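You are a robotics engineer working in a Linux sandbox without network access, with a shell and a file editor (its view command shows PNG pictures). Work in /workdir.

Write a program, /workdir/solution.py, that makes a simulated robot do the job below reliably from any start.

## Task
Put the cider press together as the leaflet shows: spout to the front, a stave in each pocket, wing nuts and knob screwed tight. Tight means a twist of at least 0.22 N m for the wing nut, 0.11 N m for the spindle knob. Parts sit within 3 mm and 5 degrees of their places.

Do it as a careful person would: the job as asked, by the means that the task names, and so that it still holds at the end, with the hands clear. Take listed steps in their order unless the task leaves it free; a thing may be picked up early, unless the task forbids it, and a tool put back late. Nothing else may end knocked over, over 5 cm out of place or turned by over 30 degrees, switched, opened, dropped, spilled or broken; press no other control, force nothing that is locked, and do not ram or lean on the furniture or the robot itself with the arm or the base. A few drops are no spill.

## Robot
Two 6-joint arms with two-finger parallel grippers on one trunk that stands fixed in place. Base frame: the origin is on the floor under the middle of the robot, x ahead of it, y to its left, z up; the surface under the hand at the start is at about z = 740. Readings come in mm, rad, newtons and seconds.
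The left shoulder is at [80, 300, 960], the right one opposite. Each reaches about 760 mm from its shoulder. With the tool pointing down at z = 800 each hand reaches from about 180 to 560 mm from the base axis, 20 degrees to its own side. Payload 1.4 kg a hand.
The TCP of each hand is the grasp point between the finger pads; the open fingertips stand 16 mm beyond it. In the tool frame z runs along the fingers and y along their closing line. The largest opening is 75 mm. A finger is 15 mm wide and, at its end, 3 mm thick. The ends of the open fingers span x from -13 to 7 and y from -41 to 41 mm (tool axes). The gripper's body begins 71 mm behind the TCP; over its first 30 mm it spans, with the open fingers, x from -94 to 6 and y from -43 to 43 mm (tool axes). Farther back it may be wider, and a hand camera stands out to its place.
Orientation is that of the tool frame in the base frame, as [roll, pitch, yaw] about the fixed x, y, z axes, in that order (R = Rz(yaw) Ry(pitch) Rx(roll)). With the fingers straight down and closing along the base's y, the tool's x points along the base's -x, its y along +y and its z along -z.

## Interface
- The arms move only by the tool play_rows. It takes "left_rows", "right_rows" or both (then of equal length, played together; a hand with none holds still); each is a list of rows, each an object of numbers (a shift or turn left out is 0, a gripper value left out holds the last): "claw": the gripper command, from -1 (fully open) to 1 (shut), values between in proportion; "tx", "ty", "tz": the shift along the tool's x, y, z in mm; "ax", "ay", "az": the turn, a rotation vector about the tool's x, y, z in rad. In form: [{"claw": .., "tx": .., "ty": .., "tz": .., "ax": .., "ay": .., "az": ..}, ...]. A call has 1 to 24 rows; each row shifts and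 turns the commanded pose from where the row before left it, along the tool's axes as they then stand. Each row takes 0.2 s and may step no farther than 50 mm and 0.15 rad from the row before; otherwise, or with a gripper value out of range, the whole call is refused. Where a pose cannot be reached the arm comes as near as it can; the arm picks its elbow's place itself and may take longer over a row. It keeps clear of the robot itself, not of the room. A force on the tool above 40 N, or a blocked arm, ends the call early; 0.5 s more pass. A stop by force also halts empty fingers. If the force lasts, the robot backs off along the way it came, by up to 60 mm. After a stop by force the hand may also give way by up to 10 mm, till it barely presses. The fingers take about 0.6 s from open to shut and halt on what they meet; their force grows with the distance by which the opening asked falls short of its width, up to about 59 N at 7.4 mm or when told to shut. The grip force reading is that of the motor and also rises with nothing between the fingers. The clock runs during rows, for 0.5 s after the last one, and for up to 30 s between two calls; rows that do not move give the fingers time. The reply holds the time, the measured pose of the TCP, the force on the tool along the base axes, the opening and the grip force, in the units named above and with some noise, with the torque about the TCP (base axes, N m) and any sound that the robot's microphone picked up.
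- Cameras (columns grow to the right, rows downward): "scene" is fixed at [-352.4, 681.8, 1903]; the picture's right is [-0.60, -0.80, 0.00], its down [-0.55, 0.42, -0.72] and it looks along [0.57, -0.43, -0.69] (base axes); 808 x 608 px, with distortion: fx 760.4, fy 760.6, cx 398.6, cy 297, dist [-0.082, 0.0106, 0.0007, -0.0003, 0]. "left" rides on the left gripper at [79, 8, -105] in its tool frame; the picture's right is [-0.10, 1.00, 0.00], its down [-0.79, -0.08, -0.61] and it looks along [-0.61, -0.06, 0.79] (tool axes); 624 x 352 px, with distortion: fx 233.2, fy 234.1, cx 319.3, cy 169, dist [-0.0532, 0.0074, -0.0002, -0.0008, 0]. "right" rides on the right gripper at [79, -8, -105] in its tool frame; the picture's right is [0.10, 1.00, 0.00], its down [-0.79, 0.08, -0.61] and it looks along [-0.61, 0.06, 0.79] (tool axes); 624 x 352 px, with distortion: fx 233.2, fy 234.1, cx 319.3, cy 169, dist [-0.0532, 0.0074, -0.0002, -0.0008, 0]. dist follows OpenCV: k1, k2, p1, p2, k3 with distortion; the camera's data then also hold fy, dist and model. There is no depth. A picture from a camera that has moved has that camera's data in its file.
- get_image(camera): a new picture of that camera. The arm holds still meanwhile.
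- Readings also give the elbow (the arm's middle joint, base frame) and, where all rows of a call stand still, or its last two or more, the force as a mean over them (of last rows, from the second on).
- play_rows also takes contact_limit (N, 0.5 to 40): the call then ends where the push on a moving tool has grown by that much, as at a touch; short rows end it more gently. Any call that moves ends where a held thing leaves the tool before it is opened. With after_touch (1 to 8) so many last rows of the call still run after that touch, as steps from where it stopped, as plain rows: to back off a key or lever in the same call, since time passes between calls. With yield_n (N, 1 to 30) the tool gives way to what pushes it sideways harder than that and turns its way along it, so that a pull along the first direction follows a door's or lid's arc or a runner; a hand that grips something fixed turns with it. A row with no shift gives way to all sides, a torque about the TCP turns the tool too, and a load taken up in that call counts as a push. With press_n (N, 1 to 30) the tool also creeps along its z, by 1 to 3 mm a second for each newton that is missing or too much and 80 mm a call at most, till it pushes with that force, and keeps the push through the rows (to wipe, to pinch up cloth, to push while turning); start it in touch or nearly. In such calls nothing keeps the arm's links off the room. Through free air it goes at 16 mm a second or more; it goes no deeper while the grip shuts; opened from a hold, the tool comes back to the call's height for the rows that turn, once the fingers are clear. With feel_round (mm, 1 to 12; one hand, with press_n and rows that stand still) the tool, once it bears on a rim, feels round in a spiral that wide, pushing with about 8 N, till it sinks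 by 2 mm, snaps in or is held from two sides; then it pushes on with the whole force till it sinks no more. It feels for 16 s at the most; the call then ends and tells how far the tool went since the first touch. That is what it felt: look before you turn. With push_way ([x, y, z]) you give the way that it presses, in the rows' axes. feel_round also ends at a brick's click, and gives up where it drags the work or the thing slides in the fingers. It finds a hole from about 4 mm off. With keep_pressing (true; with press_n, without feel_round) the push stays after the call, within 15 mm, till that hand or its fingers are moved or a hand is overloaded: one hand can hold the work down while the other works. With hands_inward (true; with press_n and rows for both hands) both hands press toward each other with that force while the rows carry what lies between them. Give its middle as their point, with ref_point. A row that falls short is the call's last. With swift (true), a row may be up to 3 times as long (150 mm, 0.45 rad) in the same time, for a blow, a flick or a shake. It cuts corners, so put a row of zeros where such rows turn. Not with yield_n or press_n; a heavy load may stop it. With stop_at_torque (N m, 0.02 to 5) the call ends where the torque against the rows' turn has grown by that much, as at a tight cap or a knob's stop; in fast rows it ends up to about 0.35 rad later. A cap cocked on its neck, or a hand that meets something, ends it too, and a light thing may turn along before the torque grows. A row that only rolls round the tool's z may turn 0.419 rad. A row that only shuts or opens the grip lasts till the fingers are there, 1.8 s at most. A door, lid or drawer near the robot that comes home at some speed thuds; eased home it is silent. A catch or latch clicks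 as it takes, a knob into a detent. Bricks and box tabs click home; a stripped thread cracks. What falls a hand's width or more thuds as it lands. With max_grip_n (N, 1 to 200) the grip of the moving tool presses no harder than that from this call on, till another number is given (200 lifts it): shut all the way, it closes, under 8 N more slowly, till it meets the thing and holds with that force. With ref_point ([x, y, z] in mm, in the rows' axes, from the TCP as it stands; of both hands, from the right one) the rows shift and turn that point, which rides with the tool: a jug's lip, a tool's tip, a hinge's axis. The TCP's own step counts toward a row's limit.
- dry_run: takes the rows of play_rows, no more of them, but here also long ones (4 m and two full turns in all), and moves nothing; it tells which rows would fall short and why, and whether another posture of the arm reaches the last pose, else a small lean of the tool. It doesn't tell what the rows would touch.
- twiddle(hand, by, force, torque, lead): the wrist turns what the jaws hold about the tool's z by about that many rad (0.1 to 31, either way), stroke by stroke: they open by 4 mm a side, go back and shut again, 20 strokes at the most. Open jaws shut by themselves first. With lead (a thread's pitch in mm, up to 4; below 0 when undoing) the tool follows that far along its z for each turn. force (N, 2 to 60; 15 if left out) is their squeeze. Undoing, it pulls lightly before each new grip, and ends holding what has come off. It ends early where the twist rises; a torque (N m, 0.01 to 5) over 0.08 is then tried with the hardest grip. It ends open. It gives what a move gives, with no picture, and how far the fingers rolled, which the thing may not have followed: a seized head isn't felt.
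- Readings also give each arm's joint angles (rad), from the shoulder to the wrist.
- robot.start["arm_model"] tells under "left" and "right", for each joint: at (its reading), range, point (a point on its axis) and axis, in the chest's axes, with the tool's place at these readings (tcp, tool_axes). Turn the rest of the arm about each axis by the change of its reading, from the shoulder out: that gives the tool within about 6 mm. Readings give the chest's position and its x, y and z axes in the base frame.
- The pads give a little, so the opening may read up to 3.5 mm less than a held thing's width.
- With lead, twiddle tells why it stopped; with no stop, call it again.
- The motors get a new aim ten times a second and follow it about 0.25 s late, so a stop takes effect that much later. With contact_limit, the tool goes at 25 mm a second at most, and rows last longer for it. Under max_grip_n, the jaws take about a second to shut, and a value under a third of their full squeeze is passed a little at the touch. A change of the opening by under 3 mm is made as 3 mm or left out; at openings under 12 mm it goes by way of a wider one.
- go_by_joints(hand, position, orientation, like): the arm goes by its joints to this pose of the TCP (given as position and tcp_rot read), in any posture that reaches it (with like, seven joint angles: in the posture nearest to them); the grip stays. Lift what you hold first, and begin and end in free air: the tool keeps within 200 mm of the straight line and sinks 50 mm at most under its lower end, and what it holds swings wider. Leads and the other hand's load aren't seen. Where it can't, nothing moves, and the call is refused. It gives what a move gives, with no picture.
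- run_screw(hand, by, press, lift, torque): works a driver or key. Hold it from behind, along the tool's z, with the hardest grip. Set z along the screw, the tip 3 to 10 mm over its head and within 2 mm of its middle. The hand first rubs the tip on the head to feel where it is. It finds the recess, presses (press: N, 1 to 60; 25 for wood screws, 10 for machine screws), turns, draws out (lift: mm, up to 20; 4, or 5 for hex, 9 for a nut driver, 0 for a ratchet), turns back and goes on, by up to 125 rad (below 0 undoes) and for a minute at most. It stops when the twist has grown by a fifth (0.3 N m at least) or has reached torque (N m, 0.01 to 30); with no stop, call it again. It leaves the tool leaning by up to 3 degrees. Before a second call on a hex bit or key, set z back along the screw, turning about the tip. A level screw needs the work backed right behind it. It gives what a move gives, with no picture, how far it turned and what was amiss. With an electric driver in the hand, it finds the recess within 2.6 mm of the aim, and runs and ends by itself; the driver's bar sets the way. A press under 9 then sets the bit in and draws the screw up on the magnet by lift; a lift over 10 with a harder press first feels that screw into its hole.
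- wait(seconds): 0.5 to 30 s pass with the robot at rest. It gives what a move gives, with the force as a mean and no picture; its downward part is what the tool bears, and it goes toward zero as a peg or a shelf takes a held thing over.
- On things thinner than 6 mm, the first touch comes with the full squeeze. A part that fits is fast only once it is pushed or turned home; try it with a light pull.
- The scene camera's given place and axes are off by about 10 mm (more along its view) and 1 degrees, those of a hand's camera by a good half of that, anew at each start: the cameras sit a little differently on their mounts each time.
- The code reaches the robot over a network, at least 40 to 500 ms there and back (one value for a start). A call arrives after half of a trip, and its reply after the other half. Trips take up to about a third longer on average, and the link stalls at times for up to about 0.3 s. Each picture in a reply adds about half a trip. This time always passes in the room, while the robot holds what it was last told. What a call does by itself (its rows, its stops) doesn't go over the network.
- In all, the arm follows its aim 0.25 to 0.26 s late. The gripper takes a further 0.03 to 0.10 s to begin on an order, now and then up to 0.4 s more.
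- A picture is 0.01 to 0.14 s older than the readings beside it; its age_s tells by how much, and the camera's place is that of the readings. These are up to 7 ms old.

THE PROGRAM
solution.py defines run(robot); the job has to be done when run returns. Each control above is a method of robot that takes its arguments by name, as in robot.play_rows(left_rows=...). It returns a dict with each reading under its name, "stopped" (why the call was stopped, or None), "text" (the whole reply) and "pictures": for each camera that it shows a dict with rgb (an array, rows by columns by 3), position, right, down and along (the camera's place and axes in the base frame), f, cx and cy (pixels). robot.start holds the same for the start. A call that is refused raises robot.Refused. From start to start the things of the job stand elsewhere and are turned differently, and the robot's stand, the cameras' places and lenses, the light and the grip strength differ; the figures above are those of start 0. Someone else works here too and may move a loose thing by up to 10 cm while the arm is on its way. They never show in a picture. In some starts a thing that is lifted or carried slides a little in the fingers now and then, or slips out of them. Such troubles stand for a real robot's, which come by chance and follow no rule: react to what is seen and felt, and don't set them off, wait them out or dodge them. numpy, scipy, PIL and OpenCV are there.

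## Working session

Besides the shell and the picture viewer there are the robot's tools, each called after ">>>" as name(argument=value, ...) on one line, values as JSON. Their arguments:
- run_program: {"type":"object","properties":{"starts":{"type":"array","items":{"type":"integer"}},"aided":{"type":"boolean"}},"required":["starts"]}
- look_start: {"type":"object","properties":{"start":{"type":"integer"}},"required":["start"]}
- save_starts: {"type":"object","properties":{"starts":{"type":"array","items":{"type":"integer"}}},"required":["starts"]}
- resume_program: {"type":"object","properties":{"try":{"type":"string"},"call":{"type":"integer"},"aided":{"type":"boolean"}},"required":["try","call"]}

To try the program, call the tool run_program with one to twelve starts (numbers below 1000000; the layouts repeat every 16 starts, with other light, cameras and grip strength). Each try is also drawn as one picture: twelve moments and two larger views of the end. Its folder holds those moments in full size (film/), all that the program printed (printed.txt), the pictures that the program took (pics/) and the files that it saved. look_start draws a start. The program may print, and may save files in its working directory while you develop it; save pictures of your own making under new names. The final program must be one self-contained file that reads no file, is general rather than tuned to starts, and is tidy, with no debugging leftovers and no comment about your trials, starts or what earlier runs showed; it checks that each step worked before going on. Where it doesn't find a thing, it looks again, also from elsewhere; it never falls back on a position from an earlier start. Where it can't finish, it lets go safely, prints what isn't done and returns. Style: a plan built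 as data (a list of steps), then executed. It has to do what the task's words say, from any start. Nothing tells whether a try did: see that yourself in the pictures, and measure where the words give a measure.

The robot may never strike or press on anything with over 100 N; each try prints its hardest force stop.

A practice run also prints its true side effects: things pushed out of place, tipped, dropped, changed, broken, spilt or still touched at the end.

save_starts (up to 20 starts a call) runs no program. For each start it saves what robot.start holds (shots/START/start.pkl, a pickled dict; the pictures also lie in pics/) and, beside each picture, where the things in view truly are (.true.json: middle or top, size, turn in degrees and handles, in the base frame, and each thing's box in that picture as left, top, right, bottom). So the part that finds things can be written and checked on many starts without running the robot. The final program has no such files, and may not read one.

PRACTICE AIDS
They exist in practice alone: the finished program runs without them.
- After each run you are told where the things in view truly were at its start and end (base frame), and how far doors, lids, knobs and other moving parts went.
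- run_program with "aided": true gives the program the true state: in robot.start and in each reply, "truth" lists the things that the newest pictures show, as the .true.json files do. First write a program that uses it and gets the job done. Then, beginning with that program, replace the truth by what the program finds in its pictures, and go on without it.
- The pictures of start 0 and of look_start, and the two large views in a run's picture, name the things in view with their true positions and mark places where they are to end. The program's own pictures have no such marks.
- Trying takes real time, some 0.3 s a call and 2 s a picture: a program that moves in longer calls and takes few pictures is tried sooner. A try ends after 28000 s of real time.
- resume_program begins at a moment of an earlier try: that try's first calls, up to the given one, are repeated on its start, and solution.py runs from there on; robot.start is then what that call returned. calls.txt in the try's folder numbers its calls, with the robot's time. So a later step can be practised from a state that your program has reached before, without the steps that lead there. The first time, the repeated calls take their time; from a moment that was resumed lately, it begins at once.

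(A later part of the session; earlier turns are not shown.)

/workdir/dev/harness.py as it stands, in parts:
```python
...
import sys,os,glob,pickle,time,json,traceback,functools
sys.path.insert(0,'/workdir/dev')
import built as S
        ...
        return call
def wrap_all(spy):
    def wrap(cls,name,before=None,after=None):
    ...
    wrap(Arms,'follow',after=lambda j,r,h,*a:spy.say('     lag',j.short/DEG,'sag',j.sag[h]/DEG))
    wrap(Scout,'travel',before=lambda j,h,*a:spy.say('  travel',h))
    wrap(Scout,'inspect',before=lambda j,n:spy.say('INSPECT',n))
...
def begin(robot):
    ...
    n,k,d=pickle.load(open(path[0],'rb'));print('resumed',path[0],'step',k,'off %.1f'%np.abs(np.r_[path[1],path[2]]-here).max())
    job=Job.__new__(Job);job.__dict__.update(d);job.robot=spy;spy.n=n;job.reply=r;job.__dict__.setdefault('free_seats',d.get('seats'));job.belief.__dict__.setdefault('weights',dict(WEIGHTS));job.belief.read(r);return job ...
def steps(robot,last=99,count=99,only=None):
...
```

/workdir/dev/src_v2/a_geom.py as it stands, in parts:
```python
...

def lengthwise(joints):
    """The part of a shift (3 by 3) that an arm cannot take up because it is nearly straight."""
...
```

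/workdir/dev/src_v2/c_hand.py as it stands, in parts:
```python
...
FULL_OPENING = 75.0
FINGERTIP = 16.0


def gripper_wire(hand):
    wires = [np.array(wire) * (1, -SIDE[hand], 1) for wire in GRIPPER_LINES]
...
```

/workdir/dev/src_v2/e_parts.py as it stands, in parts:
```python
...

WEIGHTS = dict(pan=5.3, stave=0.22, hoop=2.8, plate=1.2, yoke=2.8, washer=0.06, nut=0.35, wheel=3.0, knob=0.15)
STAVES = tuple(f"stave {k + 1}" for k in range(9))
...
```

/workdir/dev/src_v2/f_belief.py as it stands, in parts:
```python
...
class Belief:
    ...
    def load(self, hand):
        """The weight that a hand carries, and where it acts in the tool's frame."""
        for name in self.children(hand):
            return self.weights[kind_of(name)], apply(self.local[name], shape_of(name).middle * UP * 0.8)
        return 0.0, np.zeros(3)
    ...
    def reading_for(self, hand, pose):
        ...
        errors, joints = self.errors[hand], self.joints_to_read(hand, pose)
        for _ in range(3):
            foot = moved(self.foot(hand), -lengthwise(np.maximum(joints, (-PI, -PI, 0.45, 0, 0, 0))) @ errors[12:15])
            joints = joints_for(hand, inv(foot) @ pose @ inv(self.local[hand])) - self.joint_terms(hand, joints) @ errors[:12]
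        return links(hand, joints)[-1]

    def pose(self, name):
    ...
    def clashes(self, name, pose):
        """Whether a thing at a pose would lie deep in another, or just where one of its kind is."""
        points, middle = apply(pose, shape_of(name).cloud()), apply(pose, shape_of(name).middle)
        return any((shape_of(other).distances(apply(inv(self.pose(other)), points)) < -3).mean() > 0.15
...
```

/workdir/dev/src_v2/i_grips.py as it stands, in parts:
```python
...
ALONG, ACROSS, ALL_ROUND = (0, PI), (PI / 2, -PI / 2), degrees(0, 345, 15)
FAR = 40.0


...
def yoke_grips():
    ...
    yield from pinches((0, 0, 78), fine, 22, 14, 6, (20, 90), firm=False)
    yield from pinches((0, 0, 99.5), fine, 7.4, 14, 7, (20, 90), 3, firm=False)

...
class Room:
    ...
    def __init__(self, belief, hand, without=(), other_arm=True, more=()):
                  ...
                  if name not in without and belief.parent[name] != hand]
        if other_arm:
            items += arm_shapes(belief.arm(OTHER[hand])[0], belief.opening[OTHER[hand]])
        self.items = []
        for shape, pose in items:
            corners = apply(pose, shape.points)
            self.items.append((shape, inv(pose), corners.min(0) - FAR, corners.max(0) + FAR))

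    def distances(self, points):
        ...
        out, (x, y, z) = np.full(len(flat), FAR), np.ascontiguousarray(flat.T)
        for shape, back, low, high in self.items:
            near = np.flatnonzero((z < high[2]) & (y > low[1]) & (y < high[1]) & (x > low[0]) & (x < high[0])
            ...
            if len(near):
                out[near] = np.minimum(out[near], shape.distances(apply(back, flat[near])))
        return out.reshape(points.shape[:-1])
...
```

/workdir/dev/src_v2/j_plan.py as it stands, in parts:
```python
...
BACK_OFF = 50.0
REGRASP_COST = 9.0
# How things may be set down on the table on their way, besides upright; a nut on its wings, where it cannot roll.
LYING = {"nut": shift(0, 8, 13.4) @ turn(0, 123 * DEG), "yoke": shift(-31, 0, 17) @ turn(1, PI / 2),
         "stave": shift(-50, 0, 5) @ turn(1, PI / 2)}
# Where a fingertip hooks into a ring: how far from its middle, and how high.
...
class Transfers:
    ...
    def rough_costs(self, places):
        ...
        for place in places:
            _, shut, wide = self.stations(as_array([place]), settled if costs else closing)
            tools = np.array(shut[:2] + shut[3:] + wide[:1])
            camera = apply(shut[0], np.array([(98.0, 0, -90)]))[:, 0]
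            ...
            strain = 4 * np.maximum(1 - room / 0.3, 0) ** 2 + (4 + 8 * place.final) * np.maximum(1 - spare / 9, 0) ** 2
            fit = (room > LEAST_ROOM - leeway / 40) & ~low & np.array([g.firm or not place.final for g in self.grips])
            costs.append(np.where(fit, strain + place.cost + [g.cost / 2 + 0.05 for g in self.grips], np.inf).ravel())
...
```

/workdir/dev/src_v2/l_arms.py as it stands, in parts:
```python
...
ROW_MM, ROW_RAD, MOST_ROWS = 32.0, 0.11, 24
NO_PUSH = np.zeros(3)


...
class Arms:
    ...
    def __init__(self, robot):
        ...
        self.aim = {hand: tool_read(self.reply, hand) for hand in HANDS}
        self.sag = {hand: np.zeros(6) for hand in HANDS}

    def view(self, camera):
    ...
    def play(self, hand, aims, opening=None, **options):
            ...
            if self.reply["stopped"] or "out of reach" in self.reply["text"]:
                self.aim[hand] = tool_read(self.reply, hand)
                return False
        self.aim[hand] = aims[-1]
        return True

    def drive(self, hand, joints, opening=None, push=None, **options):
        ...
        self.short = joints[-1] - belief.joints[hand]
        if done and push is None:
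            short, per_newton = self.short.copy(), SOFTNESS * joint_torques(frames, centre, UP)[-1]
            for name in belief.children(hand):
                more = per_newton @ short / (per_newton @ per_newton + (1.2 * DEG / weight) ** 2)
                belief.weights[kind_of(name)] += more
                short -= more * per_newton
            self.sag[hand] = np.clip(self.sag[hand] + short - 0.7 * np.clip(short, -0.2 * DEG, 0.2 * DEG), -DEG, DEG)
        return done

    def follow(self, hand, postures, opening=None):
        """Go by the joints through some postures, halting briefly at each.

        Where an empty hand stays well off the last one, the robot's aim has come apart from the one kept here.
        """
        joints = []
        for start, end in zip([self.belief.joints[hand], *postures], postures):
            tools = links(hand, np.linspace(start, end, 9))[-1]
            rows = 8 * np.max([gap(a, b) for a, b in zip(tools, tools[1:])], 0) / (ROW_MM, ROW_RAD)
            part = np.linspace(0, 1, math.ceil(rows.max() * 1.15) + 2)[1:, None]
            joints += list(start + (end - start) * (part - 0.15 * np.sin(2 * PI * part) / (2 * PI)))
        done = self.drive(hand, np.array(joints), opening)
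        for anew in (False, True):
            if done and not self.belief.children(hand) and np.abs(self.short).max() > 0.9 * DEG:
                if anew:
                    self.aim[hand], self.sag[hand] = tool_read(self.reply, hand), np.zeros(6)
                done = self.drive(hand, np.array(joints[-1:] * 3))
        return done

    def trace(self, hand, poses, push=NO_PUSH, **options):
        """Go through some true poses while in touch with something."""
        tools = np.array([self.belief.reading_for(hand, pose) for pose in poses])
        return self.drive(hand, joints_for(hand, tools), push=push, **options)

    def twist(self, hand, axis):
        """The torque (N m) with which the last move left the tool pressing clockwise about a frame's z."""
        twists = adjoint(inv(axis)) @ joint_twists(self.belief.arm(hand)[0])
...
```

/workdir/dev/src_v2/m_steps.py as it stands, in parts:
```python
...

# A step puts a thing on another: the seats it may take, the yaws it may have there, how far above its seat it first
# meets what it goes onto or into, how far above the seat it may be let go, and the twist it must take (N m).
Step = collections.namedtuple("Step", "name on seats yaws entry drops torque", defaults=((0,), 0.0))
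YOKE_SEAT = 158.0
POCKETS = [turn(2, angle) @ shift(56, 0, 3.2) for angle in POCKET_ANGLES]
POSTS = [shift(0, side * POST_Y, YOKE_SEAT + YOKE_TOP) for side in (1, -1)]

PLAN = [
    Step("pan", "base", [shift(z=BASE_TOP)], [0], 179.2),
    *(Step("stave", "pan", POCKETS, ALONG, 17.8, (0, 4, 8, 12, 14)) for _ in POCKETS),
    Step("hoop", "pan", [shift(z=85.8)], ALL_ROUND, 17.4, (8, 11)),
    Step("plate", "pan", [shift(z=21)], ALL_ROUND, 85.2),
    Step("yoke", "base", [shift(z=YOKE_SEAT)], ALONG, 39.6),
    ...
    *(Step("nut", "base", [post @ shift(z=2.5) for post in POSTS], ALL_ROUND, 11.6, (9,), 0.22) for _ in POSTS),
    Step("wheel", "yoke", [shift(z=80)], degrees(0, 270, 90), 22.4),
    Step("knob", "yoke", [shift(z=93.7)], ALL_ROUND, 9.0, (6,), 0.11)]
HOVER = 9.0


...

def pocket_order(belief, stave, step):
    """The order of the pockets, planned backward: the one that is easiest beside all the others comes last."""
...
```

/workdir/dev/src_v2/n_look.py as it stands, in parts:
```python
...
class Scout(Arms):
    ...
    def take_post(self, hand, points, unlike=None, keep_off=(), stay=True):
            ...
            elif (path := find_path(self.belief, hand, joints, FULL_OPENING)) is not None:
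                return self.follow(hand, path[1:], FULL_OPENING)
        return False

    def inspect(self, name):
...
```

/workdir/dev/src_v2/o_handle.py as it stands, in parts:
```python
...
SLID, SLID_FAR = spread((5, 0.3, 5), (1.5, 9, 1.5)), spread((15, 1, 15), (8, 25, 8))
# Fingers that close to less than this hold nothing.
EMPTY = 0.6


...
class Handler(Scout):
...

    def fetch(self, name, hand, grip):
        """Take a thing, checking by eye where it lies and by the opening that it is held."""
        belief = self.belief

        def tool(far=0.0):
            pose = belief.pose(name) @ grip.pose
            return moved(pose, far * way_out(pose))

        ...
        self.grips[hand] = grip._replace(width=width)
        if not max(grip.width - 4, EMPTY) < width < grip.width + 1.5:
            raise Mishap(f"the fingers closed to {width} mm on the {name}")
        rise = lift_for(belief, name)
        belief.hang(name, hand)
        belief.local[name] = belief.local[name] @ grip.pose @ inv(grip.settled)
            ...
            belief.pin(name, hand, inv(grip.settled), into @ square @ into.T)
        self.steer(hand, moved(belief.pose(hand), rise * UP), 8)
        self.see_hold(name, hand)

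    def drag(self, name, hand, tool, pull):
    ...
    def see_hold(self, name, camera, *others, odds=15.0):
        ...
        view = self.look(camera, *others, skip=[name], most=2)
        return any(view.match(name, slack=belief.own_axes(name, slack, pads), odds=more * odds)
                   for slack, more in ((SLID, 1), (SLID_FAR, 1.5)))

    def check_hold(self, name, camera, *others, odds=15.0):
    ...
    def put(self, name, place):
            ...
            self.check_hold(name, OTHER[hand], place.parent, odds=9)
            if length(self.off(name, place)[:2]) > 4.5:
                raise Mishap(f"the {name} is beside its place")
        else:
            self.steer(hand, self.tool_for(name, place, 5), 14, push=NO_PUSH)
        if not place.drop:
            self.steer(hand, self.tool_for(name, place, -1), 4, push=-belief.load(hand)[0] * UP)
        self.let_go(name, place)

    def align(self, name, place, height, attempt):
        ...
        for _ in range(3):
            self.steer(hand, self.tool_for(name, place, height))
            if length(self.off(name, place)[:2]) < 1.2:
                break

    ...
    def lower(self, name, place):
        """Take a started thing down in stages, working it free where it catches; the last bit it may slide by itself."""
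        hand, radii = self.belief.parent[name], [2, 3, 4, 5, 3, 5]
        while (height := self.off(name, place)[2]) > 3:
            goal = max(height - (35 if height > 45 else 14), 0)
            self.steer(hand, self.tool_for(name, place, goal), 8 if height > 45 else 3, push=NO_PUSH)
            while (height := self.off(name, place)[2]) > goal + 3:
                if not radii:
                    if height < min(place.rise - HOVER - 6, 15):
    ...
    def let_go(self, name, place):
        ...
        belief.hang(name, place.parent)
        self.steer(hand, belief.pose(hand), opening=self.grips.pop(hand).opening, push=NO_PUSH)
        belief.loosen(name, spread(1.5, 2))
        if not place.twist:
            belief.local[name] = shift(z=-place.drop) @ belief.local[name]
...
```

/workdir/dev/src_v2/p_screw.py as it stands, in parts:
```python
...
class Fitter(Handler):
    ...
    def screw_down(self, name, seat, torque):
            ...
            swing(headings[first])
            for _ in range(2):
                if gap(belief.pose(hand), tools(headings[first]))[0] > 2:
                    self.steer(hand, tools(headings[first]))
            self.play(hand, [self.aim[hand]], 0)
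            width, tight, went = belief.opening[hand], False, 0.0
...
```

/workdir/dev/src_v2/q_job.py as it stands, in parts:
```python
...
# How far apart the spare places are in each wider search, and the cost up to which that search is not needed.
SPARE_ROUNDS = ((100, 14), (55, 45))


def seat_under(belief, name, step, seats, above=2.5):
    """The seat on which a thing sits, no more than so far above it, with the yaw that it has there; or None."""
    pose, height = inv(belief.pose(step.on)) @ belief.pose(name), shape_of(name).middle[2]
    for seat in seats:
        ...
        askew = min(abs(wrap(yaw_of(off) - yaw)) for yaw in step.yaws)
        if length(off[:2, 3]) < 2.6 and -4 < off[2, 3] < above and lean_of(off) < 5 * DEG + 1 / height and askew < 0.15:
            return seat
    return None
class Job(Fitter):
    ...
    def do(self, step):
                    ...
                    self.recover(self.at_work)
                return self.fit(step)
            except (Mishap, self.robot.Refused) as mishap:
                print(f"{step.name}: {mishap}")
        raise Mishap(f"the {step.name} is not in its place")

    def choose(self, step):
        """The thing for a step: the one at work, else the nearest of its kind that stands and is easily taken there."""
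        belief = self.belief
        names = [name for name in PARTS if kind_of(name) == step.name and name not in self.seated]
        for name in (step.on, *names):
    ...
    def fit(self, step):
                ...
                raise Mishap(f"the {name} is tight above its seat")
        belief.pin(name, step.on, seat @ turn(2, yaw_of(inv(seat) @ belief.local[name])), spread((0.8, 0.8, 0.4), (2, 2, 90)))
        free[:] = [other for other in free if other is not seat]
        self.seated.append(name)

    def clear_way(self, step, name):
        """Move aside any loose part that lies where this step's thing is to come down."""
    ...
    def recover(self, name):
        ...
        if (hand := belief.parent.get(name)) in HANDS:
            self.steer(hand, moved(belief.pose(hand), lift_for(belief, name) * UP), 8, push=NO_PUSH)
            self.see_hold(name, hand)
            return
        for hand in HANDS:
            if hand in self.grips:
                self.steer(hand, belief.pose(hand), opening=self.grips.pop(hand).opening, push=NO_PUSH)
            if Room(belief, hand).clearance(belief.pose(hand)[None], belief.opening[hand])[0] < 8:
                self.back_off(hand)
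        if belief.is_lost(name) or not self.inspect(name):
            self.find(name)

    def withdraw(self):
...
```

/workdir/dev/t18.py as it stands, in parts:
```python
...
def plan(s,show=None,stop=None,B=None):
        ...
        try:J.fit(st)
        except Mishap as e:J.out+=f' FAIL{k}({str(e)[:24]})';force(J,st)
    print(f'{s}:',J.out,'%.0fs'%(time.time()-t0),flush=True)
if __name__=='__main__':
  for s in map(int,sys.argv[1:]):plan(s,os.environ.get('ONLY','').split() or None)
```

```bash
cd /workdir; cat > /tmp/e1.py <<'E'
import sys;sys.path.insert(0,'/workdir/dev')
from ed import *
# ---- arms
sub('src/l_arms.py',
'''NO_PUSH = np.zeros(3)
''','''NO_PUSH, LEVEL = np.zeros(3), np.array([1, 1, 0.0])
# A joint that ends farther than this from its goal in free air shows that the robot's aim is not the one kept here.
TRACKING = 0.9 * DEG
''',
'''        self.sag = {hand: np.zeros(6) for hand in HANDS}
''','''        self.sag, self.adrift = {hand: np.zeros(6) for hand in HANDS}, set()
''',
'''                self.aim[hand] = tool_read(self.reply, hand)
                return False
        self.aim[hand] = aims[-1]
        return True
''','''                self.guess_aim(hand)
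                self.adrift.add(hand)
                return False
        self.aim[hand] = aims[-1]
        return True

    def guess_aim(self, hand):
        """Take the robot's aim to be the one at which the arm, with its load, would rest where it is."""
        joints, (weight, centre) = self.belief.joints[hand], self.belief.load(hand)
        self.aim[hand] = links(hand, joints + SOFTNESS * joint_torques(links(hand, joints), centre, weight * UP))[-1]
''')
between('src/l_arms.py','''        if done and push is None:
''','''    def trace(''','''        if done and push is None:
            lost = hand in self.adrift and np.abs(self.short).max() > TRACKING
            self.adrift.discard(hand)
            if lost:
                self.sag[hand] = np.zeros(6)
                self.guess_aim(hand)
                return self.drive(hand, np.linspace(belief.joints[hand], joints[-1], 4)[1:])
            self.learn_load(hand, SOFTNESS * joint_torques(frames, centre, UP)[-1])
        return done

    def learn_load(self, hand, per_newton):
        """Put down what the last move fell short to the weight of the load, and the rest to the arm's own sag."""
        short, weights = self.short, self.belief.weights
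        for kind in map(kind_of, self.belief.children(hand)):
            more = per_newton @ short / (per_newton @ per_newton + (1.2 * DEG / weights[kind]) ** 2)
            more = np.clip(weights[kind] + more, 0.55 * WEIGHTS[kind], 1.5 * WEIGHTS[kind]) - weights[kind]
            weights[kind] += more
            short = short - more * per_newton
        self.sag[hand] = np.clip(self.sag[hand] + short - 0.7 * np.clip(short, -0.2 * DEG, 0.2 * DEG), -DEG, DEG)

    def follow(self, hand, postures, opening=None):
        """Go by the joints through some postures, halting briefly at each."""
        joints = []
        for start, end in zip([self.belief.joints[hand], *postures], postures):
            tools = links(hand, np.linspace(start, end, 9))[-1]
            rows = 8 * np.max([gap(a, b) for a, b in zip(tools, tools[1:])], 0) / (ROW_MM, ROW_RAD)
            part = np.linspace(0, 1, math.ceil(rows.max() * 1.15) + 2)[1:, None]
            joints += list(start + (end - start) * (part - 0.15 * np.sin(2 * PI * part) / (2 * PI)))
        done = self.drive(hand, np.array(joints), opening)
        if done and not self.belief.children(hand) and np.abs(self.short).max() > TRACKING:
            self.adrift.add(hand)
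            return self.drive(hand, np.array(joints[-1:] * 3))
        return done

''')
open('/workdir/src/l_arms.py','a').write('''
    def home_in(self, hand, pose, near=1.1, ways=1.0):
        """Bring the pads, or the thing they hold, close to where they are with the tool at a pose nearby.

        Each move ends a little at random, so it is repeated, with some of what stays amiss added to the next.
        """
        point, lead = next((self.belief.local[name][:3, 3] for name in self.belief.children(hand)), PAD), np.zeros(3)
        for attempt in range(9):
            amiss = (apply(pose, point) - apply(self.belief.pose(hand), point)) * ways
            if length(amiss) < near + 0.2 * max(attempt - 2, 0):
                return
            lead = np.clip(lead + 0.5 * amiss * (attempt > 0), -4, 4)
            self.steer(hand, moved(pose, lead), push=NO_PUSH)
''')
# ---- parts, plan
sub('src/e_parts.py','yoke=2.8, washer=0.06, nut=0.35, wheel=3.0','yoke=3.7, washer=0.06, nut=0.35, wheel=2.6')
between('src/m_steps.py','# A step puts','POCKETS =','''# A step puts a thing on another: the seats it may take, the yaws it may have there, how far above its seat it first
# meets what it goes onto or into, how far above the seat it may be let go, the twist it must take (N m), and the
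# parts with some play that are then checked for being in the middle of it.
Step = collections.namedtuple("Step", "name on seats yaws entry drops torque trued", defaults=((0,), 0.0, ()))
YOKE_SEAT = 158.0
''')
sub('src/m_steps.py','[shift(z=BASE_TOP)], [0], 179.2)','[shift(z=25.8)], [0], 178.2)',
'[shift(z=85.8)], ALL_ROUND, 17.4, (8, 11)),','[shift(z=86)], ALL_ROUND, 17.4, (8, 11), trued=["hoop"]),',
'[shift(z=21)], ALL_ROUND, 85.2),','[shift(z=21.8)], ALL_ROUND, 84.6, trued=["plate", "hoop"]),',
'degrees(0, 270, 90), 22.4),','degrees(0, 270, 90), 22.4, trued=["wheel"]),',
'9.0, (6,), 0.11)]\nHOVER = 9.0\n','''9.0, (6,), 0.11, ["hoop"])]
HOVER = 9.0
# Nothing but care keeps these on the press's axis.
CENTRED = ("hoop", "plate")
''')
sub('src/m_steps.py','def pocket_order(','''def on_axis(belief, pose):
    """A pose on the pan, shifted to midway between the pan's axis and the base's."""
    return moved(pose, (inv(belief.local["pan"]) / 2 - pose)[:3, 3] * LEVEL)


def pocket_order(''')
# ---- room
sub('src/i_grips.py','''        if other_arm:
            items += arm_shapes(belief.arm(OTHER[hand])[0], belief.opening[OTHER[hand]])
        self.items = []
        for shape, pose in items:
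            corners = apply(pose, shape.points)
            self.items.append((shape, inv(pose), corners.min(0) - FAR, corners.max(0) + FAR))
''','''        arm = arm_shapes(belief.arm(OTHER[hand])[0], belief.opening[OTHER[hand]]) if other_arm else []
        self.items = []
        for group, margin in ((items, 0), (arm, ARM_MARGIN)):
            for shape, pose in group:
                corners = apply(pose, shape.points)
                self.items.append((shape, inv(pose), corners.min(0) - FAR - margin, corners.max(0) + FAR + margin, margin))
''','for shape, back, low, high in self.items:','for shape, back, low, high, margin in self.items:',
'shape.distances(apply(back, flat[near])))','shape.distances(apply(back, flat[near])) - margin)',
'FAR = 40.0\n','FAR, ARM_MARGIN = 40.0, 12.0\n',
'pinches((0, 0, 99.5), fine, 7.4, 14, 7, (20, 90), 3, firm=False)','pinches((0, 0, 98), fine, 7.4, 14, 7, (20, 90), 1, firm=False)')
sub('src/n_look.py','''                return self.follow(hand, path[1:], FULL_OPENING)
        return False
''','''                if self.follow(hand, path[1:], FULL_OPENING):
                    return True
                self.go(hand, REST[hand])
                break
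        return False
''')
# ---- planner: wrist load
sub('src/j_plan.py','''REGRASP_COST = 9.0
''','''REGRASP_COST = 9.0
# The torque (N m) that the wrist bears with ease; under much more it lags so far that the arm counts as blocked.
WRIST_LOAD = 0.8
''','''            _, shut, wide = self.stations(as_array([place]), settled if costs else closing)
''','''            poses, shut, wide = self.stations(as_array([place]), settled if costs else closing)
''','''            fit = (room > LEAST_ROOM''','''            centre = apply(poses[0], shape_of(self.name).middle * UP * 0.8)
            levers = np.array([wrist_lever(hand, each[0], centre) for hand, each in zip(HANDS, joints)])
            strain += 80 * np.maximum(WEIGHTS[kind_of(self.name)] * levers / 1000 - WRIST_LOAD, 0)
            fit = (room > LEAST_ROOM''')
sub('src/a_geom.py','def lengthwise(','''def wrist_lever(hand, joints, point):
    """The lever with which a weight at a point bends the wrist."""
    swing, lift, elbow = np.moveaxis(joints[..., :3], -1, 0)
    x, y, _ = point - shoulder(hand)
    wrist = 20 + 264 * np.sin(lift) + FOREARM * np.sin(lift + elbow - FOREARM_BEND)
    return np.abs(x * np.cos(swing) + y * np.sin(swing) - wrist)


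def lengthwise(''')
# ---- belief: a held thing stays between the pads
sub('src/f_belief.py','''        """Whether a thing at a pose would lie deep in another, or just where one of its kind is."""
''','''        """Whether a thing at a pose would lie deep in another, just where one of its kind is, or off its hand's pads."""
        if (hand := self.parent.get(name)) in HANDS:
            pads = PAD + np.outer((-0.5, 0.5), (0, self.opening[hand], 0))
            if shape_of(name).distances(apply(inv(pose) @ self.pose(hand), pads)).max() > 10:
                return True
''')
# ---- handling
sub('src/o_handle.py','''    def fetch(self, name, hand, grip):
        """Take a thing, checking''','''    def fetch(self, name, hand, grip):
        self.grasp(name, hand, grip)
        self.steer(hand, moved(self.belief.pose(hand), lift_for(self.belief, name) * UP), 8)
        self.see_hold(name, hand)

    def grasp(self, name, hand, grip):
        """Take hold of a thing, checking''',
'''        for _ in range(3):
            if gap(belief.pose(hand), tool())[0] > 1.2:
                self.steer(hand, tool())
''','''        self.home_in(hand, tool())
''','< width < grip.width + 1.5:','< width < grip.width + (1.5 if grip.firm else 6):',
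'''        rise = lift_for(belief, name)
''','',
'''        self.steer(hand, moved(belief.pose(hand), rise * UP), 8)
        self.see_hold(name, hand)
''','',
'''        return any(view.match(name, slack=belief.own_axes(name, slack, pads), odds=more * odds)
                   for slack, more in ((SLID, 1), (SLID_FAR, 1.5)))
''','''        slides = ((SLID, 1), (SLID_FAR, 1.5)) if camera == hand or shape_of(name).radius > 40 else ((SLID, 1),)
        return any(view.match(name, slack=belief.own_axes(name, slack, pads), odds=more * odds) for slack, more in slides)
''',
'''            if length(self.off(name, place)[:2]) > 4.5:
''','''            if length(self.off(name, place)[:2]) > 7:
''','''        if not place.drop:
            self.steer(hand, self.tool_for(name, place, -1), 4, push=-belief.load(hand)[0] * UP)
        self.let_go(name, place)
''','''        if place.final and name in CENTRED:
            place = place._replace(pose=on_axis(belief, place.pose))
            self.home_in(hand, self.tool_for(name, place, self.off(name, place)[2] + 1), 0.8, LEVEL)
        elif not place.drop:
            self.set_down(name, place)
        self.let_go(name, place)

    def set_down(self, name, place):
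        """Let its place take a thing's weight."""
        hand = self.belief.parent[name]
        self.steer(hand, self.tool_for(name, place, -1), 4, push=-self.belief.load(hand)[0] * UP)
''','''        for _ in range(3):
            self.steer(hand, self.tool_for(name, place, height))
            if length(self.off(name, place)[:2]) < 1.2:
                break
''','''        self.steer(hand, self.tool_for(name, place, height))
        self.home_in(hand, self.tool_for(name, place, height), ways=(1, 1, 0.3))
''','''        hand, radii = self.belief.parent[name], [2, 3, 4, 5, 3, 5]
        while (height := self.off(name, place)[2]) > 3:
            goal = max(height - (35 if height > 45 else 14), 0)
            self.steer(hand, self.tool_for(name, place, goal), 8 if height > 45 else 3, push=NO_PUSH)
            while (height := self.off(name, place)[2]) > goal + 3:
''','''        hand, radii, goal = self.belief.parent[name], [2, 3, 4, 5, 3, 5], np.inf
        while goal and (height := self.off(name, place)[2]) > 3:
            goal = height - 35 if height > 45 else height - 14 if height > 17 else 0
            self.steer(hand, self.tool_for(name, place, goal), 8 if height > 45 else 3, push=NO_PUSH)
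            while (height := self.off(name, place)[2]) > goal + (6.5 if name in CENTRED else 3):
''','''        self.steer(hand, belief.pose(hand), opening=self.grips.pop(hand).opening, push=NO_PUSH)
        belief.loosen(name, spread(1.5, 2))
''','''        self.play(hand, [self.aim[hand]], self.grips.pop(hand).opening)
        belief.loosen(name, spread(1.5, 2))
''')
sub('src/p_screw.py','''            for _ in range(2):
                if gap(belief.pose(hand), tools(headings[first]))[0] > 2:
                    self.steer(hand, tools(headings[first]))
''','''            self.home_in(hand, tools(headings[first]), 2)
''')
# ---- job
sub('src/q_job.py','''        if length(off[:2, 3]) < 2.6 and -4 < off[2, 3] < above and lean_of(off) < 5 * DEG + 1 / height and askew < 0.15:
''','''        if length(off[:2, 3]) < 8 and -4 < off[2, 3] < above and lean_of(off) < 5 * DEG + 1 / height and askew < 0.3:
''','''    """The seat on which a thing sits, no more than so far above it, with the yaw that it has there; or None."""
''','''    """The seat on which a thing sits, no more than so far above it, or None.

    Down at that height and that near, it can only be in its pocket or on its posts.
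    """
''','''                return self.fit(step)
            except (Mishap, self.robot.Refused) as mishap:
                print(f"{step.name}: {mishap}")
        raise Mishap(f"the {step.name} is not in its place")
''','''                self.fit(step)
                break
            except (Mishap, self.robot.Refused) as mishap:
                print(f"{step.name}: {mishap}")
        else:
            raise Mishap(f"the {step.name} is not in its place")
        for name in step.trued:
            self.true_up(name)
''','''        belief.pin(name, step.on, seat @ turn(2, yaw_of(inv(seat) @ belief.local[name])), spread((0.8, 0.8, 0.4), (2, 2, 90)))
''','''        sits, play = seat @ turn(2, yaw_of(inv(seat) @ belief.local[name])), 3 if name in CENTRED else 0.8
        belief.loosen(name, spread(max(gap(sits, belief.local[name])[0] - 2, 0), 0))
        belief.pin(name, step.on, sits, spread((play, play, 0.4), (2, 2, 90)))
''','''    def clear_way(''','''    def true_up(self, name):
        """See that a seated part is near the middle of its play; while it is not, take it anew and set it there."""
        belief, parent, tried = self.belief, self.belief.parent[name], []
        for attempt in range(5):
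            belief.loosen(name, spread((1.5, 1.5, 0.2), (0.3, 0.3, 2)))
            seen, sits = self.inspect(name), belief.local[name]
            true = on_axis(belief, sits) if name in CENTRED else sits @ turn(2, -wrap(yaw_of(sits), PI / 2))
            if seen and np.less(gap(sits, true), np.multiply(TRUE_ENOUGH, 1 + attempt / 10)).all():
                return
            place = Place(parent, moved(true, 2 * UP), 20.0, 2.0, final=True)
            if seen and attempt < 4 and (found := Transfers(belief, name, [place], (), tried, without=STAVES).search()):
                tried.append((found.hand, found.grip, None))
                try:
                    self.adjust(name, found.hand, found.grip._replace(firm=False), place)
                except (Mishap, self.robot.Refused) as mishap:
                    print(f"{name}: {mishap}")
                    belief.add(name, parent, sits, spread((2, 2, 0.5), (0.5, 0.5, 3)))
                    self.get_clear()
        print(f"The {name} may be off its place.")

    def adjust(self, name, hand, grip, place):
        """Lift a thing just off its seat and let it go at a place close by."""
        self.grasp(name, hand, grip)
        self.steer(hand, self.tool_for(name, place), push=NO_PUSH)
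        self.see_hold(name, hand, place.parent)
        self.steer(hand, self.tool_for(name, place), push=NO_PUSH)
        self.home_in(hand, self.tool_for(name, place), 0.7, LEVEL)
        self.let_go(name, place)

    def clear_way(''','''lift_for(belief, name) * UP), 8, push=NO_PUSH)
            self.see_hold(name, hand)
            return
        for hand in HANDS:
            if hand in self.grips:
                self.steer(hand, belief.pose(hand), opening=self.grips.pop(hand).opening, push=NO_PUSH)
            if Room(belief, hand).clearance(belief.pose(hand)[None], belief.opening[hand])[0] < 8:
                self.back_off(hand)
        if belief.is_lost(name) or not self.inspect(name):
            self.find(name)
''','''lift_for(belief, name) * UP), 8)
            self.see_hold(name, hand)
            return
        self.get_clear()
        if belief.is_lost(name) or not self.inspect(name):
            self.find(name)

    def get_clear(self):
        """Open fingers that have shut in vain, and draw back a hand that is close to something."""
        belief = self.belief
        for hand in HANDS:
            if hand in self.grips:
                self.steer(hand, belief.pose(hand), opening=self.grips.pop(hand).opening, push=NO_PUSH)
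            if Room(belief, hand, (), False).clearance(belief.pose(hand)[None], belief.opening[hand])[0] < 8:
                self.back_off(hand)
''','''SPARE_ROUNDS = ((100, 14), (55, 45))
''','''SPARE_ROUNDS = ((100, 14), (55, 45))
# How near to the middle of its play a part has to be seen.
TRUE_ENOUGH = 1.5, 2.5 * DEG
''')
sub('dev/harness.py',"job.__dict__.setdefault('free_seats',d.get('seats'));","job.__dict__.setdefault('free_seats',d.get('seats'));job.__dict__.setdefault('adrift',set());",
"    wrap(Scout,'travel'","    wrap(Job,'adjust',before=lambda j,n,h,g,p:spy.say('ADJUST',n,h,'tilt',ti(j.belief.pose(n)@g.pose),'off',six_of(inv(p.pose)@j.belief.local[n])[:3],six_of(inv(p.pose)@j.belief.local[n])[3:]/DEG))\n    wrap(Job,'true_up',after=lambda j,r,n:spy.say('TRUED',n,(inv(j.belief.pose('base'))@j.belief.pose(n))[:3,3],j.belief.local[n][:3,3],'yaw %.1f'%(wrap_angle(yaw_of(j.belief.local[n]),PI/2)/DEG)))\n    wrap(Scout,'travel'",
"def wrap_all(spy):","wrap_angle=S.wrap\ndef wrap_all(spy):")
E
python /tmp/e1.py && python dev/build.py && cd dev && python -c "import built" && grep -n "def radius\|self.radius" ../src/b_mesh.py; python -c "
import built as B
print({k:round(s.radius) for k,s in B.SHAPES.items()})"
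```

```text
93:        self.radius = np.linalg.norm(self.points - self.middle, axis=1).max()
128:        near = np.flatnonzero(np.linalg.norm(rays * along[:, None] - way, axis=1) < self.radius)
{'base': 185, 'pan': 122, 'yoke': 128, 'wheel': 54, 'nut': 24, 'stave': 52, 'hoop': 68, 'plate': 68, 'washer': 13, 'knob': 17, 'rack': 104, 'rest': 54, 'cradle': 75, 'leaflet': 258}
```

```bash
cd /workdir; cat > /tmp/e2.py <<'E'
import sys;sys.path.insert(0,'/workdir/dev')
from ed import *
sub('src/o_handle.py','''# Fingers that close to less than this hold nothing.
EMPTY = 0.6
''','')
sub('src/c_hand.py','FINGERTIP = 16.0\n','FINGERTIP = 16.0\n# Fingers that close to less than this hold nothing.\nEMPTY = 0.6\n')
sub('src/f_belief.py','''        for name in self.children(hand):
            return self.weights''','''        for name in self.children(hand) if self.opening[hand] > EMPTY else ():
            return self.weights''')
sub('dev/t18.py','''        except Mishap as e:J.out+=f' FAIL{k}({str(e)[:24]})';force(J,st)
''','''        except Mishap as e:J.out+=f' FAIL{k}({str(e)[:24]})';force(J,st)
        for n in st.trued:
            B=J.belief;p=Place(B.parent[n],moved(B.local[n],2*UP),20.,2.,final=True);f=Transfers(B,n,[p],(),[],without=STAVES).search()
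            J.out+=f' <{n[0]} '+(f'{f.hand[0]}t{ti(B.pose(n)@f.grip.pose)}c{f.cost:.0f}>' if f else 'NONE>')
''')
E
python /tmp/e2.py && python dev/build.py && sed -n 8,18p src/c_hand.py; ulimit -v 2500000; export OMP_NUM_THREADS=1; (ONLY="pan hoop plate yoke wheel knob" timeout 560 python dev/t18.py 0 1 2 3 4 5 6 7 > /tmp/a.txt 2>&1 & ONLY="pan hoop plate yoke wheel knob" timeout 560 python dev/t18.py 8 9 10 11 12 13 14 15 > /tmp/b.txt 2>&1; wait); cat /tmp/a.txt /tmp/b.txt
```

```text
    ((3.4, 37.85, 15.8), (-7.6, 37.3, 13.3), (-56.2, 40.4, -40.8)),
    ((6.65, -27.1, -64.7), (6.6, -6.5, -64.65)), ((3.05, -2.15, -65.0), (5.65, -2.75, -74.3)),
    ((1.2, -63.0, -69.6), (-37.2, -63.1, -69.5)), ((6.15, 62.45, -62.7), (4.0, 44.4, -61.7)),
    ((-1.1, -0.9, -71.0), (-1.0, 17.5, -71.05)), ((6.4, -23.2, -81.15), (6.35, 22.2, -81.1)),
    ((6.35, -23.2, -77.75), (7.2, 22.4, -78.25)))
FULL_OPENING = 75.0
FINGERTIP = 16.0
# Fingers that close to less than this hold nothing.
EMPTY = 0.6


0:  pa:rw3t25c4 ho:lw14t15c5 <h lt20c1> pl:lw30t25c1 <p lt25c1> <h lt20c1> yo:lw22t53c26/60> yo:lw34t30c1 wh:rw7t35c5 <w lt35c2> kn:rw26t40c4~l140 <h NONE> 46s
1:  pa:rw3t15c3 ho:lw14t15c5 <h rt20c1> pl:lw30t25c1 <p rt25c1> <h rt20c1> yo:rw26Lt35c44/20> yo:rw26t0c4/90 wh:rw7t35c5 <w rt35c2> kn:rw26t35c4~r140 <h NONE> 46s
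2:  yo:rw22t50c8>> pa:rw3t25c4 ho:lw14t40c6 <h lt20c1> pl:lw30t55c1 <p lt30c1> <h lt20c1> yo:lw27t50c10 wh:rw33t40c6 <w lt40c2> kn:rw26t45c4~l140 <h NONE> 27s
3:  pa:rw3t20c3 ho:lw14t15c5 <h lt20c1> pl:lw30t30c1 <p lt25c1> <h lt20c1> yo:rw10t60c6 wh:rw7t35c5 <w lt35c2> kn:rw26t40c4~l140 <h NONE> 25s
4:  yo:rw10t62c8/65>> pa:rw3t25c3 [drag l t40 90] ho:lw14t40c6 <h rt20c1> pl:lw30t45c1 <p rt35c1> <h rt20c1> yo:rw22t60c33> yo:rw34t50c4 wh:rw7t35c5 <w rt40c2> kn:rw26t45c4~r140 <h NONE> 41s
5:  yo:lw7t76c14/80> pa:rw3t0c28> pa:lw3t45c14 ho:lw14t45c10 <h lt30c1> pl:lw30t80c11 <p lt40c1> <h lt30c1> yo:lw27t60c8 [drag r t35 90] wh:rw33t45c23> wh:lw33t45c6 <w lt45c2> kn:rw26t45c21> kn:lw26t55c4~l125 <h NONE> 35s
6:  yo:lw26Lt24c21/30> pa:rw3t45c4 ho:lw14t0c4 <h lt20c1> pl:lw30t25c1 <p lt20c1> <h lt20c1> yo:lw26t15c5/90 wh:rw33t45c6 <w lt35c2> kn:lw26t35c4~l145 <h NONE> 37s
7:  yo:lw34t36c2/40>> pa:lw3t40c3 ho:lw14t15c5 <h lt20c1> pl:lw30t15c1 <p lt15c1> <h lt20c1> yo:lw34t40c2 wh:lw7t35c5 <w lt35c2> kn:rw26t45c7~l150 <h NONE> 35s
8:  pa:rw3t40c3 ho:lw14t15c5 <h lt20c1> pl:lw30t20c1 <p lt20c1> <h lt20c1> yo:lw34t45c4 wh:rw33t45c7 <w lt35c2> kn:rw26t0c19> kn:lw26t40c4~l145 <h NONE> 45s
9:  yo:rw22t59c13> pa:rw3t35c3 ho:lw14t40c6 <h rt30c1> pl:lw30t40c1 <p rt40c1> <h rt30c1> yo:rw10t55c5 wh:rw33t45c6 <w lt50c2> kn:rw26t45c5~l130 <h NONE> 20s
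10:  pa:rw3t20c3 ho:lw14t15c5 <h rt20c1> pl:lw30t25c1 <p rt25c1> <h rt20c1> yo:lw27t55c7 wh:rw7t35c5 <w lt35c2> kn:rw26t40c4~l145 <h NONE> 34s
11:  yo:rw10t58c6/65>> pa:rw3t20c3 ho:lw14t15c5 <h lt20c1> pl:lw30t25c1 <p rt25c1> <h lt20c1> yo:rw34t50c4 wh:rw7t35c5 <w rt35c2> kn:rw26t40c4~l140 <h NONE> 32s
12:  pa:rw3t35c3 ho:lw14t30c5 <h lt20c1> pl:lw30t25c1 <p lt25c1> <h lt20c1> yo:rw22t70c30> yo:lw34t45c2 wh:rw33t45c6 <w lt35c2> kn:rw26t45c5~l145 <h NONE> 26s
13:  yo:lw7t59c9>> pa:rw3t40c4 ho:lw14t30c5 <h lt20c1> pl:lw30t60c1 <p lt35c1> <h lt20c1> yo:lw27t50c16 wh:rw33t45c8 <w lt40c2> kn:rw26t45c21> kn:lw26t45c4~l140 <h NONE> 39s
14:  yo:lw10t45c5>> pa:lw3t20c3 ho:lw14t0c4 <h lt20c1> pl:lw30t40c1 <p lt15c1> <h lt20c1> yo:lw27t25c8 wh:lw7t40c6 <w lt35c2> kn:rw26t0c18> kn:lw26t40c4~l145 <h NONE> 41s
15:  pa:rw3t25c4 ho:lw14t15c5 <h rt20c1> pl:lw30t30c1 <p lt30c1> <h rt20c1> yo:rw26t40c27> yo:rw26t5c4/90 wh:rw33t35c5 <w lt40c2> kn:rw26t45c4~l145 <h NONE> 41s
```

```bash
cd /workdir; python - <<'E'
import sys;sys.path.insert(0,'/workdir/dev')
from ed import *
sub('src/m_steps.py','9.0, (6,), 0.11, ["hoop"])]','9.0, (6,), 0.11)]')
E
python dev/build.py; cat > dev/t71.py <<'E'
import sys;sys.path.insert(0,'dev')
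import t18,built
from t18 import *
f0=Dry.fetch
def fetch(s,n,h,g):
    B=s.belief;T=B.pose(n)@g.pose;q=B.joints_to_read(h,T);c=apply(B.pose(n),shape_of(n).middle*UP*.8)
    f0(s,n,h,g);s.out+='(%.2f y%.0f)'%(wrist_lever(h,q,c)*WEIGHTS[kind_of(n)]/1000,apply(g.pose,PAD)[1])
Dry.fetch=fetch
p0=Dry.put
def put(s,n,p):
    B=s.belief;h=B.parent[n];q=B.joints_to_read(h,s.tool_for(n,p));c=apply(B.pose(p.parent)@p.pose,shape_of(n).middle*UP*.8)
    p0(s,n,p);s.out+='(%.2f)'%(wrist_lever(h,q,c)*WEIGHTS[kind_of(n)]/1000)
Dry.put=put
built.WRIST_LOAD=float(sys.argv[1])
for s in map(int,sys.argv[2:]):plan(s,['pan','yoke'])
E
ulimit -v 2500000; export OMP_NUM_THREADS=1; (timeout 560 python dev/t71.py 0.8 0 1 2 4 5 6 9 12 13 15 > /tmp/a.txt 2>&1 & timeout 560 python dev/t71.py 9 0 1 2 4 5 6 9 12 13 15 > /tmp/b.txt 2>&1; wait); cat /tmp/a.txt /tmp/b.txt; grep -c "blocked" runs/0[34]*/log.txt | grep -v ":0"
```

```text
0:  pa:rw3t25c4(0.43 y-27)(0.44) yo:lw22t53c26(0.64 y0)/60>(0.57) yo:lw34t30c1(0.33 y0)(0.22) 17s
1:  pa:rw3t15c3(0.44 y27)(0.29) yo:rw26Lt35c44(0.61 y-32)/20>(0.19) yo:rw26t0c4(0.00 y32)/90(0.34) 16s
2:  yo:rw22t50c8(0.62 y0)>>(0.60) pa:rw3t25c4(0.46 y27)(0.54) yo:lw27t50c10(0.40 y0)(0.44) 7s
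4:  yo:rw10t62c8(0.42 y0)/65>>(0.76) pa:rw3t25c3(0.46 y27)(0.61) yo:rw22t60c33(0.51 y0)>(0.48) yo:rw34t50c4(0.69 y-35)(0.23) 25s
5:  yo:lw7t76c14(0.65 y1)/80>(0.71) pa:rw3t0c28(0.18 y-60)>(0.34) pa:lw3t45c14(0.90 y-68)(0.79) yo:lw27t60c8(0.54 y0)(0.49) 9s
6:  yo:lw26Lt24c21(0.35 y-32)/30>(0.09) pa:rw3t45c4(0.37 y-74)(0.74) yo:lw26t15c5(0.05 y-32)/90(0.30) 14s
9:  yo:rw22t59c13(0.65 y0)>(0.53) pa:rw3t35c3(0.47 y50)(0.66) yo:rw10t55c5(0.62 y-0)(0.55) 4s
12:  pa:rw3t35c3(0.62 y27)(0.69) yo:rw22t70c30(0.71 y0)>(0.02) yo:lw34t45c2(0.57 y35)(0.21) 11s
13:  yo:lw7t59c9(0.57 y0)>>(0.58) pa:rw3t40c4(0.63 y27)(0.79) yo:lw27t50c16(0.50 y0)(0.53) 10s
15:  pa:rw3t25c4(0.34 y-27)(0.52) yo:rw26t40c27(0.61 y-32)>(0.55) yo:rw26t5c4(0.29 y32)/90(0.37) 16s
0:  pa:rw3t25c4(0.43 y-27)(0.44) yo:lw22t53c26(0.64 y0)/60>(0.57) yo:lw34t30c1(0.33 y0)(0.22) 19s
1:  pa:rw3t15c3(0.44 y27)(0.29) yo:rw26Lt35c44(0.61 y-32)/20>(0.19) yo:rw26t0c4(0.00 y32)/90(0.34) 17s
2:  yo:rw22t50c8(0.62 y0)>>(0.60) pa:rw3t25c4(0.46 y27)(0.54) yo:lw27t50c10(0.40 y0)(0.44) 8s
4:  yo:rw10t62c8(0.42 y0)/65>>(0.76) pa:rw3t25c3(0.46 y27)(0.61) yo:rw22t60c33(0.51 y0)>(0.48) yo:rw34t50c4(0.69 y-35)(0.23) 24s
5:  yo:lw7t76c14(0.65 y1)/80>(0.71) pa:rw3t0c28(0.18 y-60)>(0.34) pa:lw3t45c14(0.90 y-68)(0.79) yo:lw27t60c8(0.54 y0)(0.49) 9s
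6:  yo:lw26Lt24c21(0.35 y-32)/30>(0.09) pa:rw3t45c4(0.37 y-74)(0.74) yo:lw26t15c5(0.05 y-32)/90(0.30) 14s
9:  yo:rw22t59c13(0.65 y0)>(0.53) pa:rw3t35c3(0.47 y50)(0.66) yo:rw10t55c5(0.62 y-0)(0.55) 3s
12:  pa:rw3t35c3(0.62 y27)(0.69) yo:rw22t70c30(0.71 y0)>(0.02) yo:lw34t45c2(0.57 y35)(0.21) 8s
13:  yo:lw7t59c9(0.57 y0)>>(0.58) pa:rw3t40c4(0.63 y27)(0.79) yo:lw27t50c16(0.50 y0)(0.53) 8s
15:  pa:rw3t25c4(0.34 y-27)(0.52) yo:rw26t40c27(0.61 y-32)>(0.55) yo:rw26t5c4(0.29 y32)/90(0.37) 11s
runs/038_start31/log.txt:1
runs/045_start125/log.txt:17
```

```bash
cd /workdir; cat > solution.py <<'E'
import sys;sys.path.insert(0,'/workdir/dev')
from harness import *
def run(robot):
    job,spy,k=begin(robot)
    job.true_up('plate');job.true_up('hoop');job.withdraw()
E
```

```text
(no output)
```

>>> resume_program(try="045_start117", call=488)

```text
start 117: the program ran to its end; ended at 1569 s after 143 calls; force stops 0; side effects: none; picture: runs/049_start117/film.png
truly, at the start (base frame, mm): juice pan middle [506.0, -291.0, 752.0], turned -73.0 degrees; oak stave middle [440.0, 420.0, 796.0], turned -82.0 degrees; oak stave middle [445.0, 386.0, 796.0], turned -82.0 degrees; oak stave middle [450.0, 352.0, 796.0], turned -82.0 degrees; oak stave middle [455.0, 319.0, 796.0], turned -82.0 degrees; oak stave middle [460.0, 285.0, 796.0], turned -82.0 degrees; oak stave middle [507.0, 412.0, 796.0], turned -82.0 degrees; oak stave middle [512.0, 379.0, 796.0], turned -82.0 degrees; oak stave middle [517.0, 345.0, 796.0], turned -82.0 degrees; oak stave middle [522.0, 312.0, 796.0], turned -82.0 degrees; basket hoop middle [747.0, 327.0, 750.0], turned -85.0 degrees; pressing plate middle [801.0, 493.0, 790.0], turned -81.0 degrees; press yoke middle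 [754.0, 185.0, 792.0], turned 176.0 degrees; post washer middle [452.0, 77.0, 755.0], turned -81.0 degrees; post washer middle [460.0, 26.0, 755.0], turned -81.0 degrees; hand wheel middle [732.0, -147.0, 746.0], turned -62.0 degrees
truly, at the end (base frame, mm): juice pan middle [583.0, 101.0, 778.0], turned -90.0 degrees; oak stave middle [604.0, 156.0, 820.0], turned -100.0 degrees; oak stave middle [638.0, 65.0, 820.0], turned 141.0 degrees; oak stave middle [651.0, 101.0, 820.0], turned 0.0 degrees; oak stave middle [637.0, 137.0, 820.0], turned 40.0 degrees; oak stave middle [605.0, 46.0, 820.0], turned -79.0 degrees; oak stave middle [543.0, 120.0, 820.0], turned 160.0 degrees; oak stave middle [567.0, 149.0, 820.0], turned -59.0 degrees; oak stave middle [567.0, 52.0, 820.0], turned -120.0 degrees; oak stave middle [542.0, 82.0, 820.0], turned -160.0 degrees; basket hoop middle [597.0, 100.0, 863.0], turned -77.0 degrees; pressing plate middle [596.0, 102.0, 838.0], turned 132.0 degrees; press yoke middle [675.0, 549.0, 791.0], turned -150.0 degrees; post washer middle [452.0, 77.0, 755.0], turned -81.0 degrees; post washer middle [460.0, 26.0, 755.0], turned -81.0 degrees; hand wheel middle [732.0, -147.0, 746.0], turned -62.0 degrees
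resumed /workdir/runs/045_start117/c0488.pkl step 12 off 0.3
```

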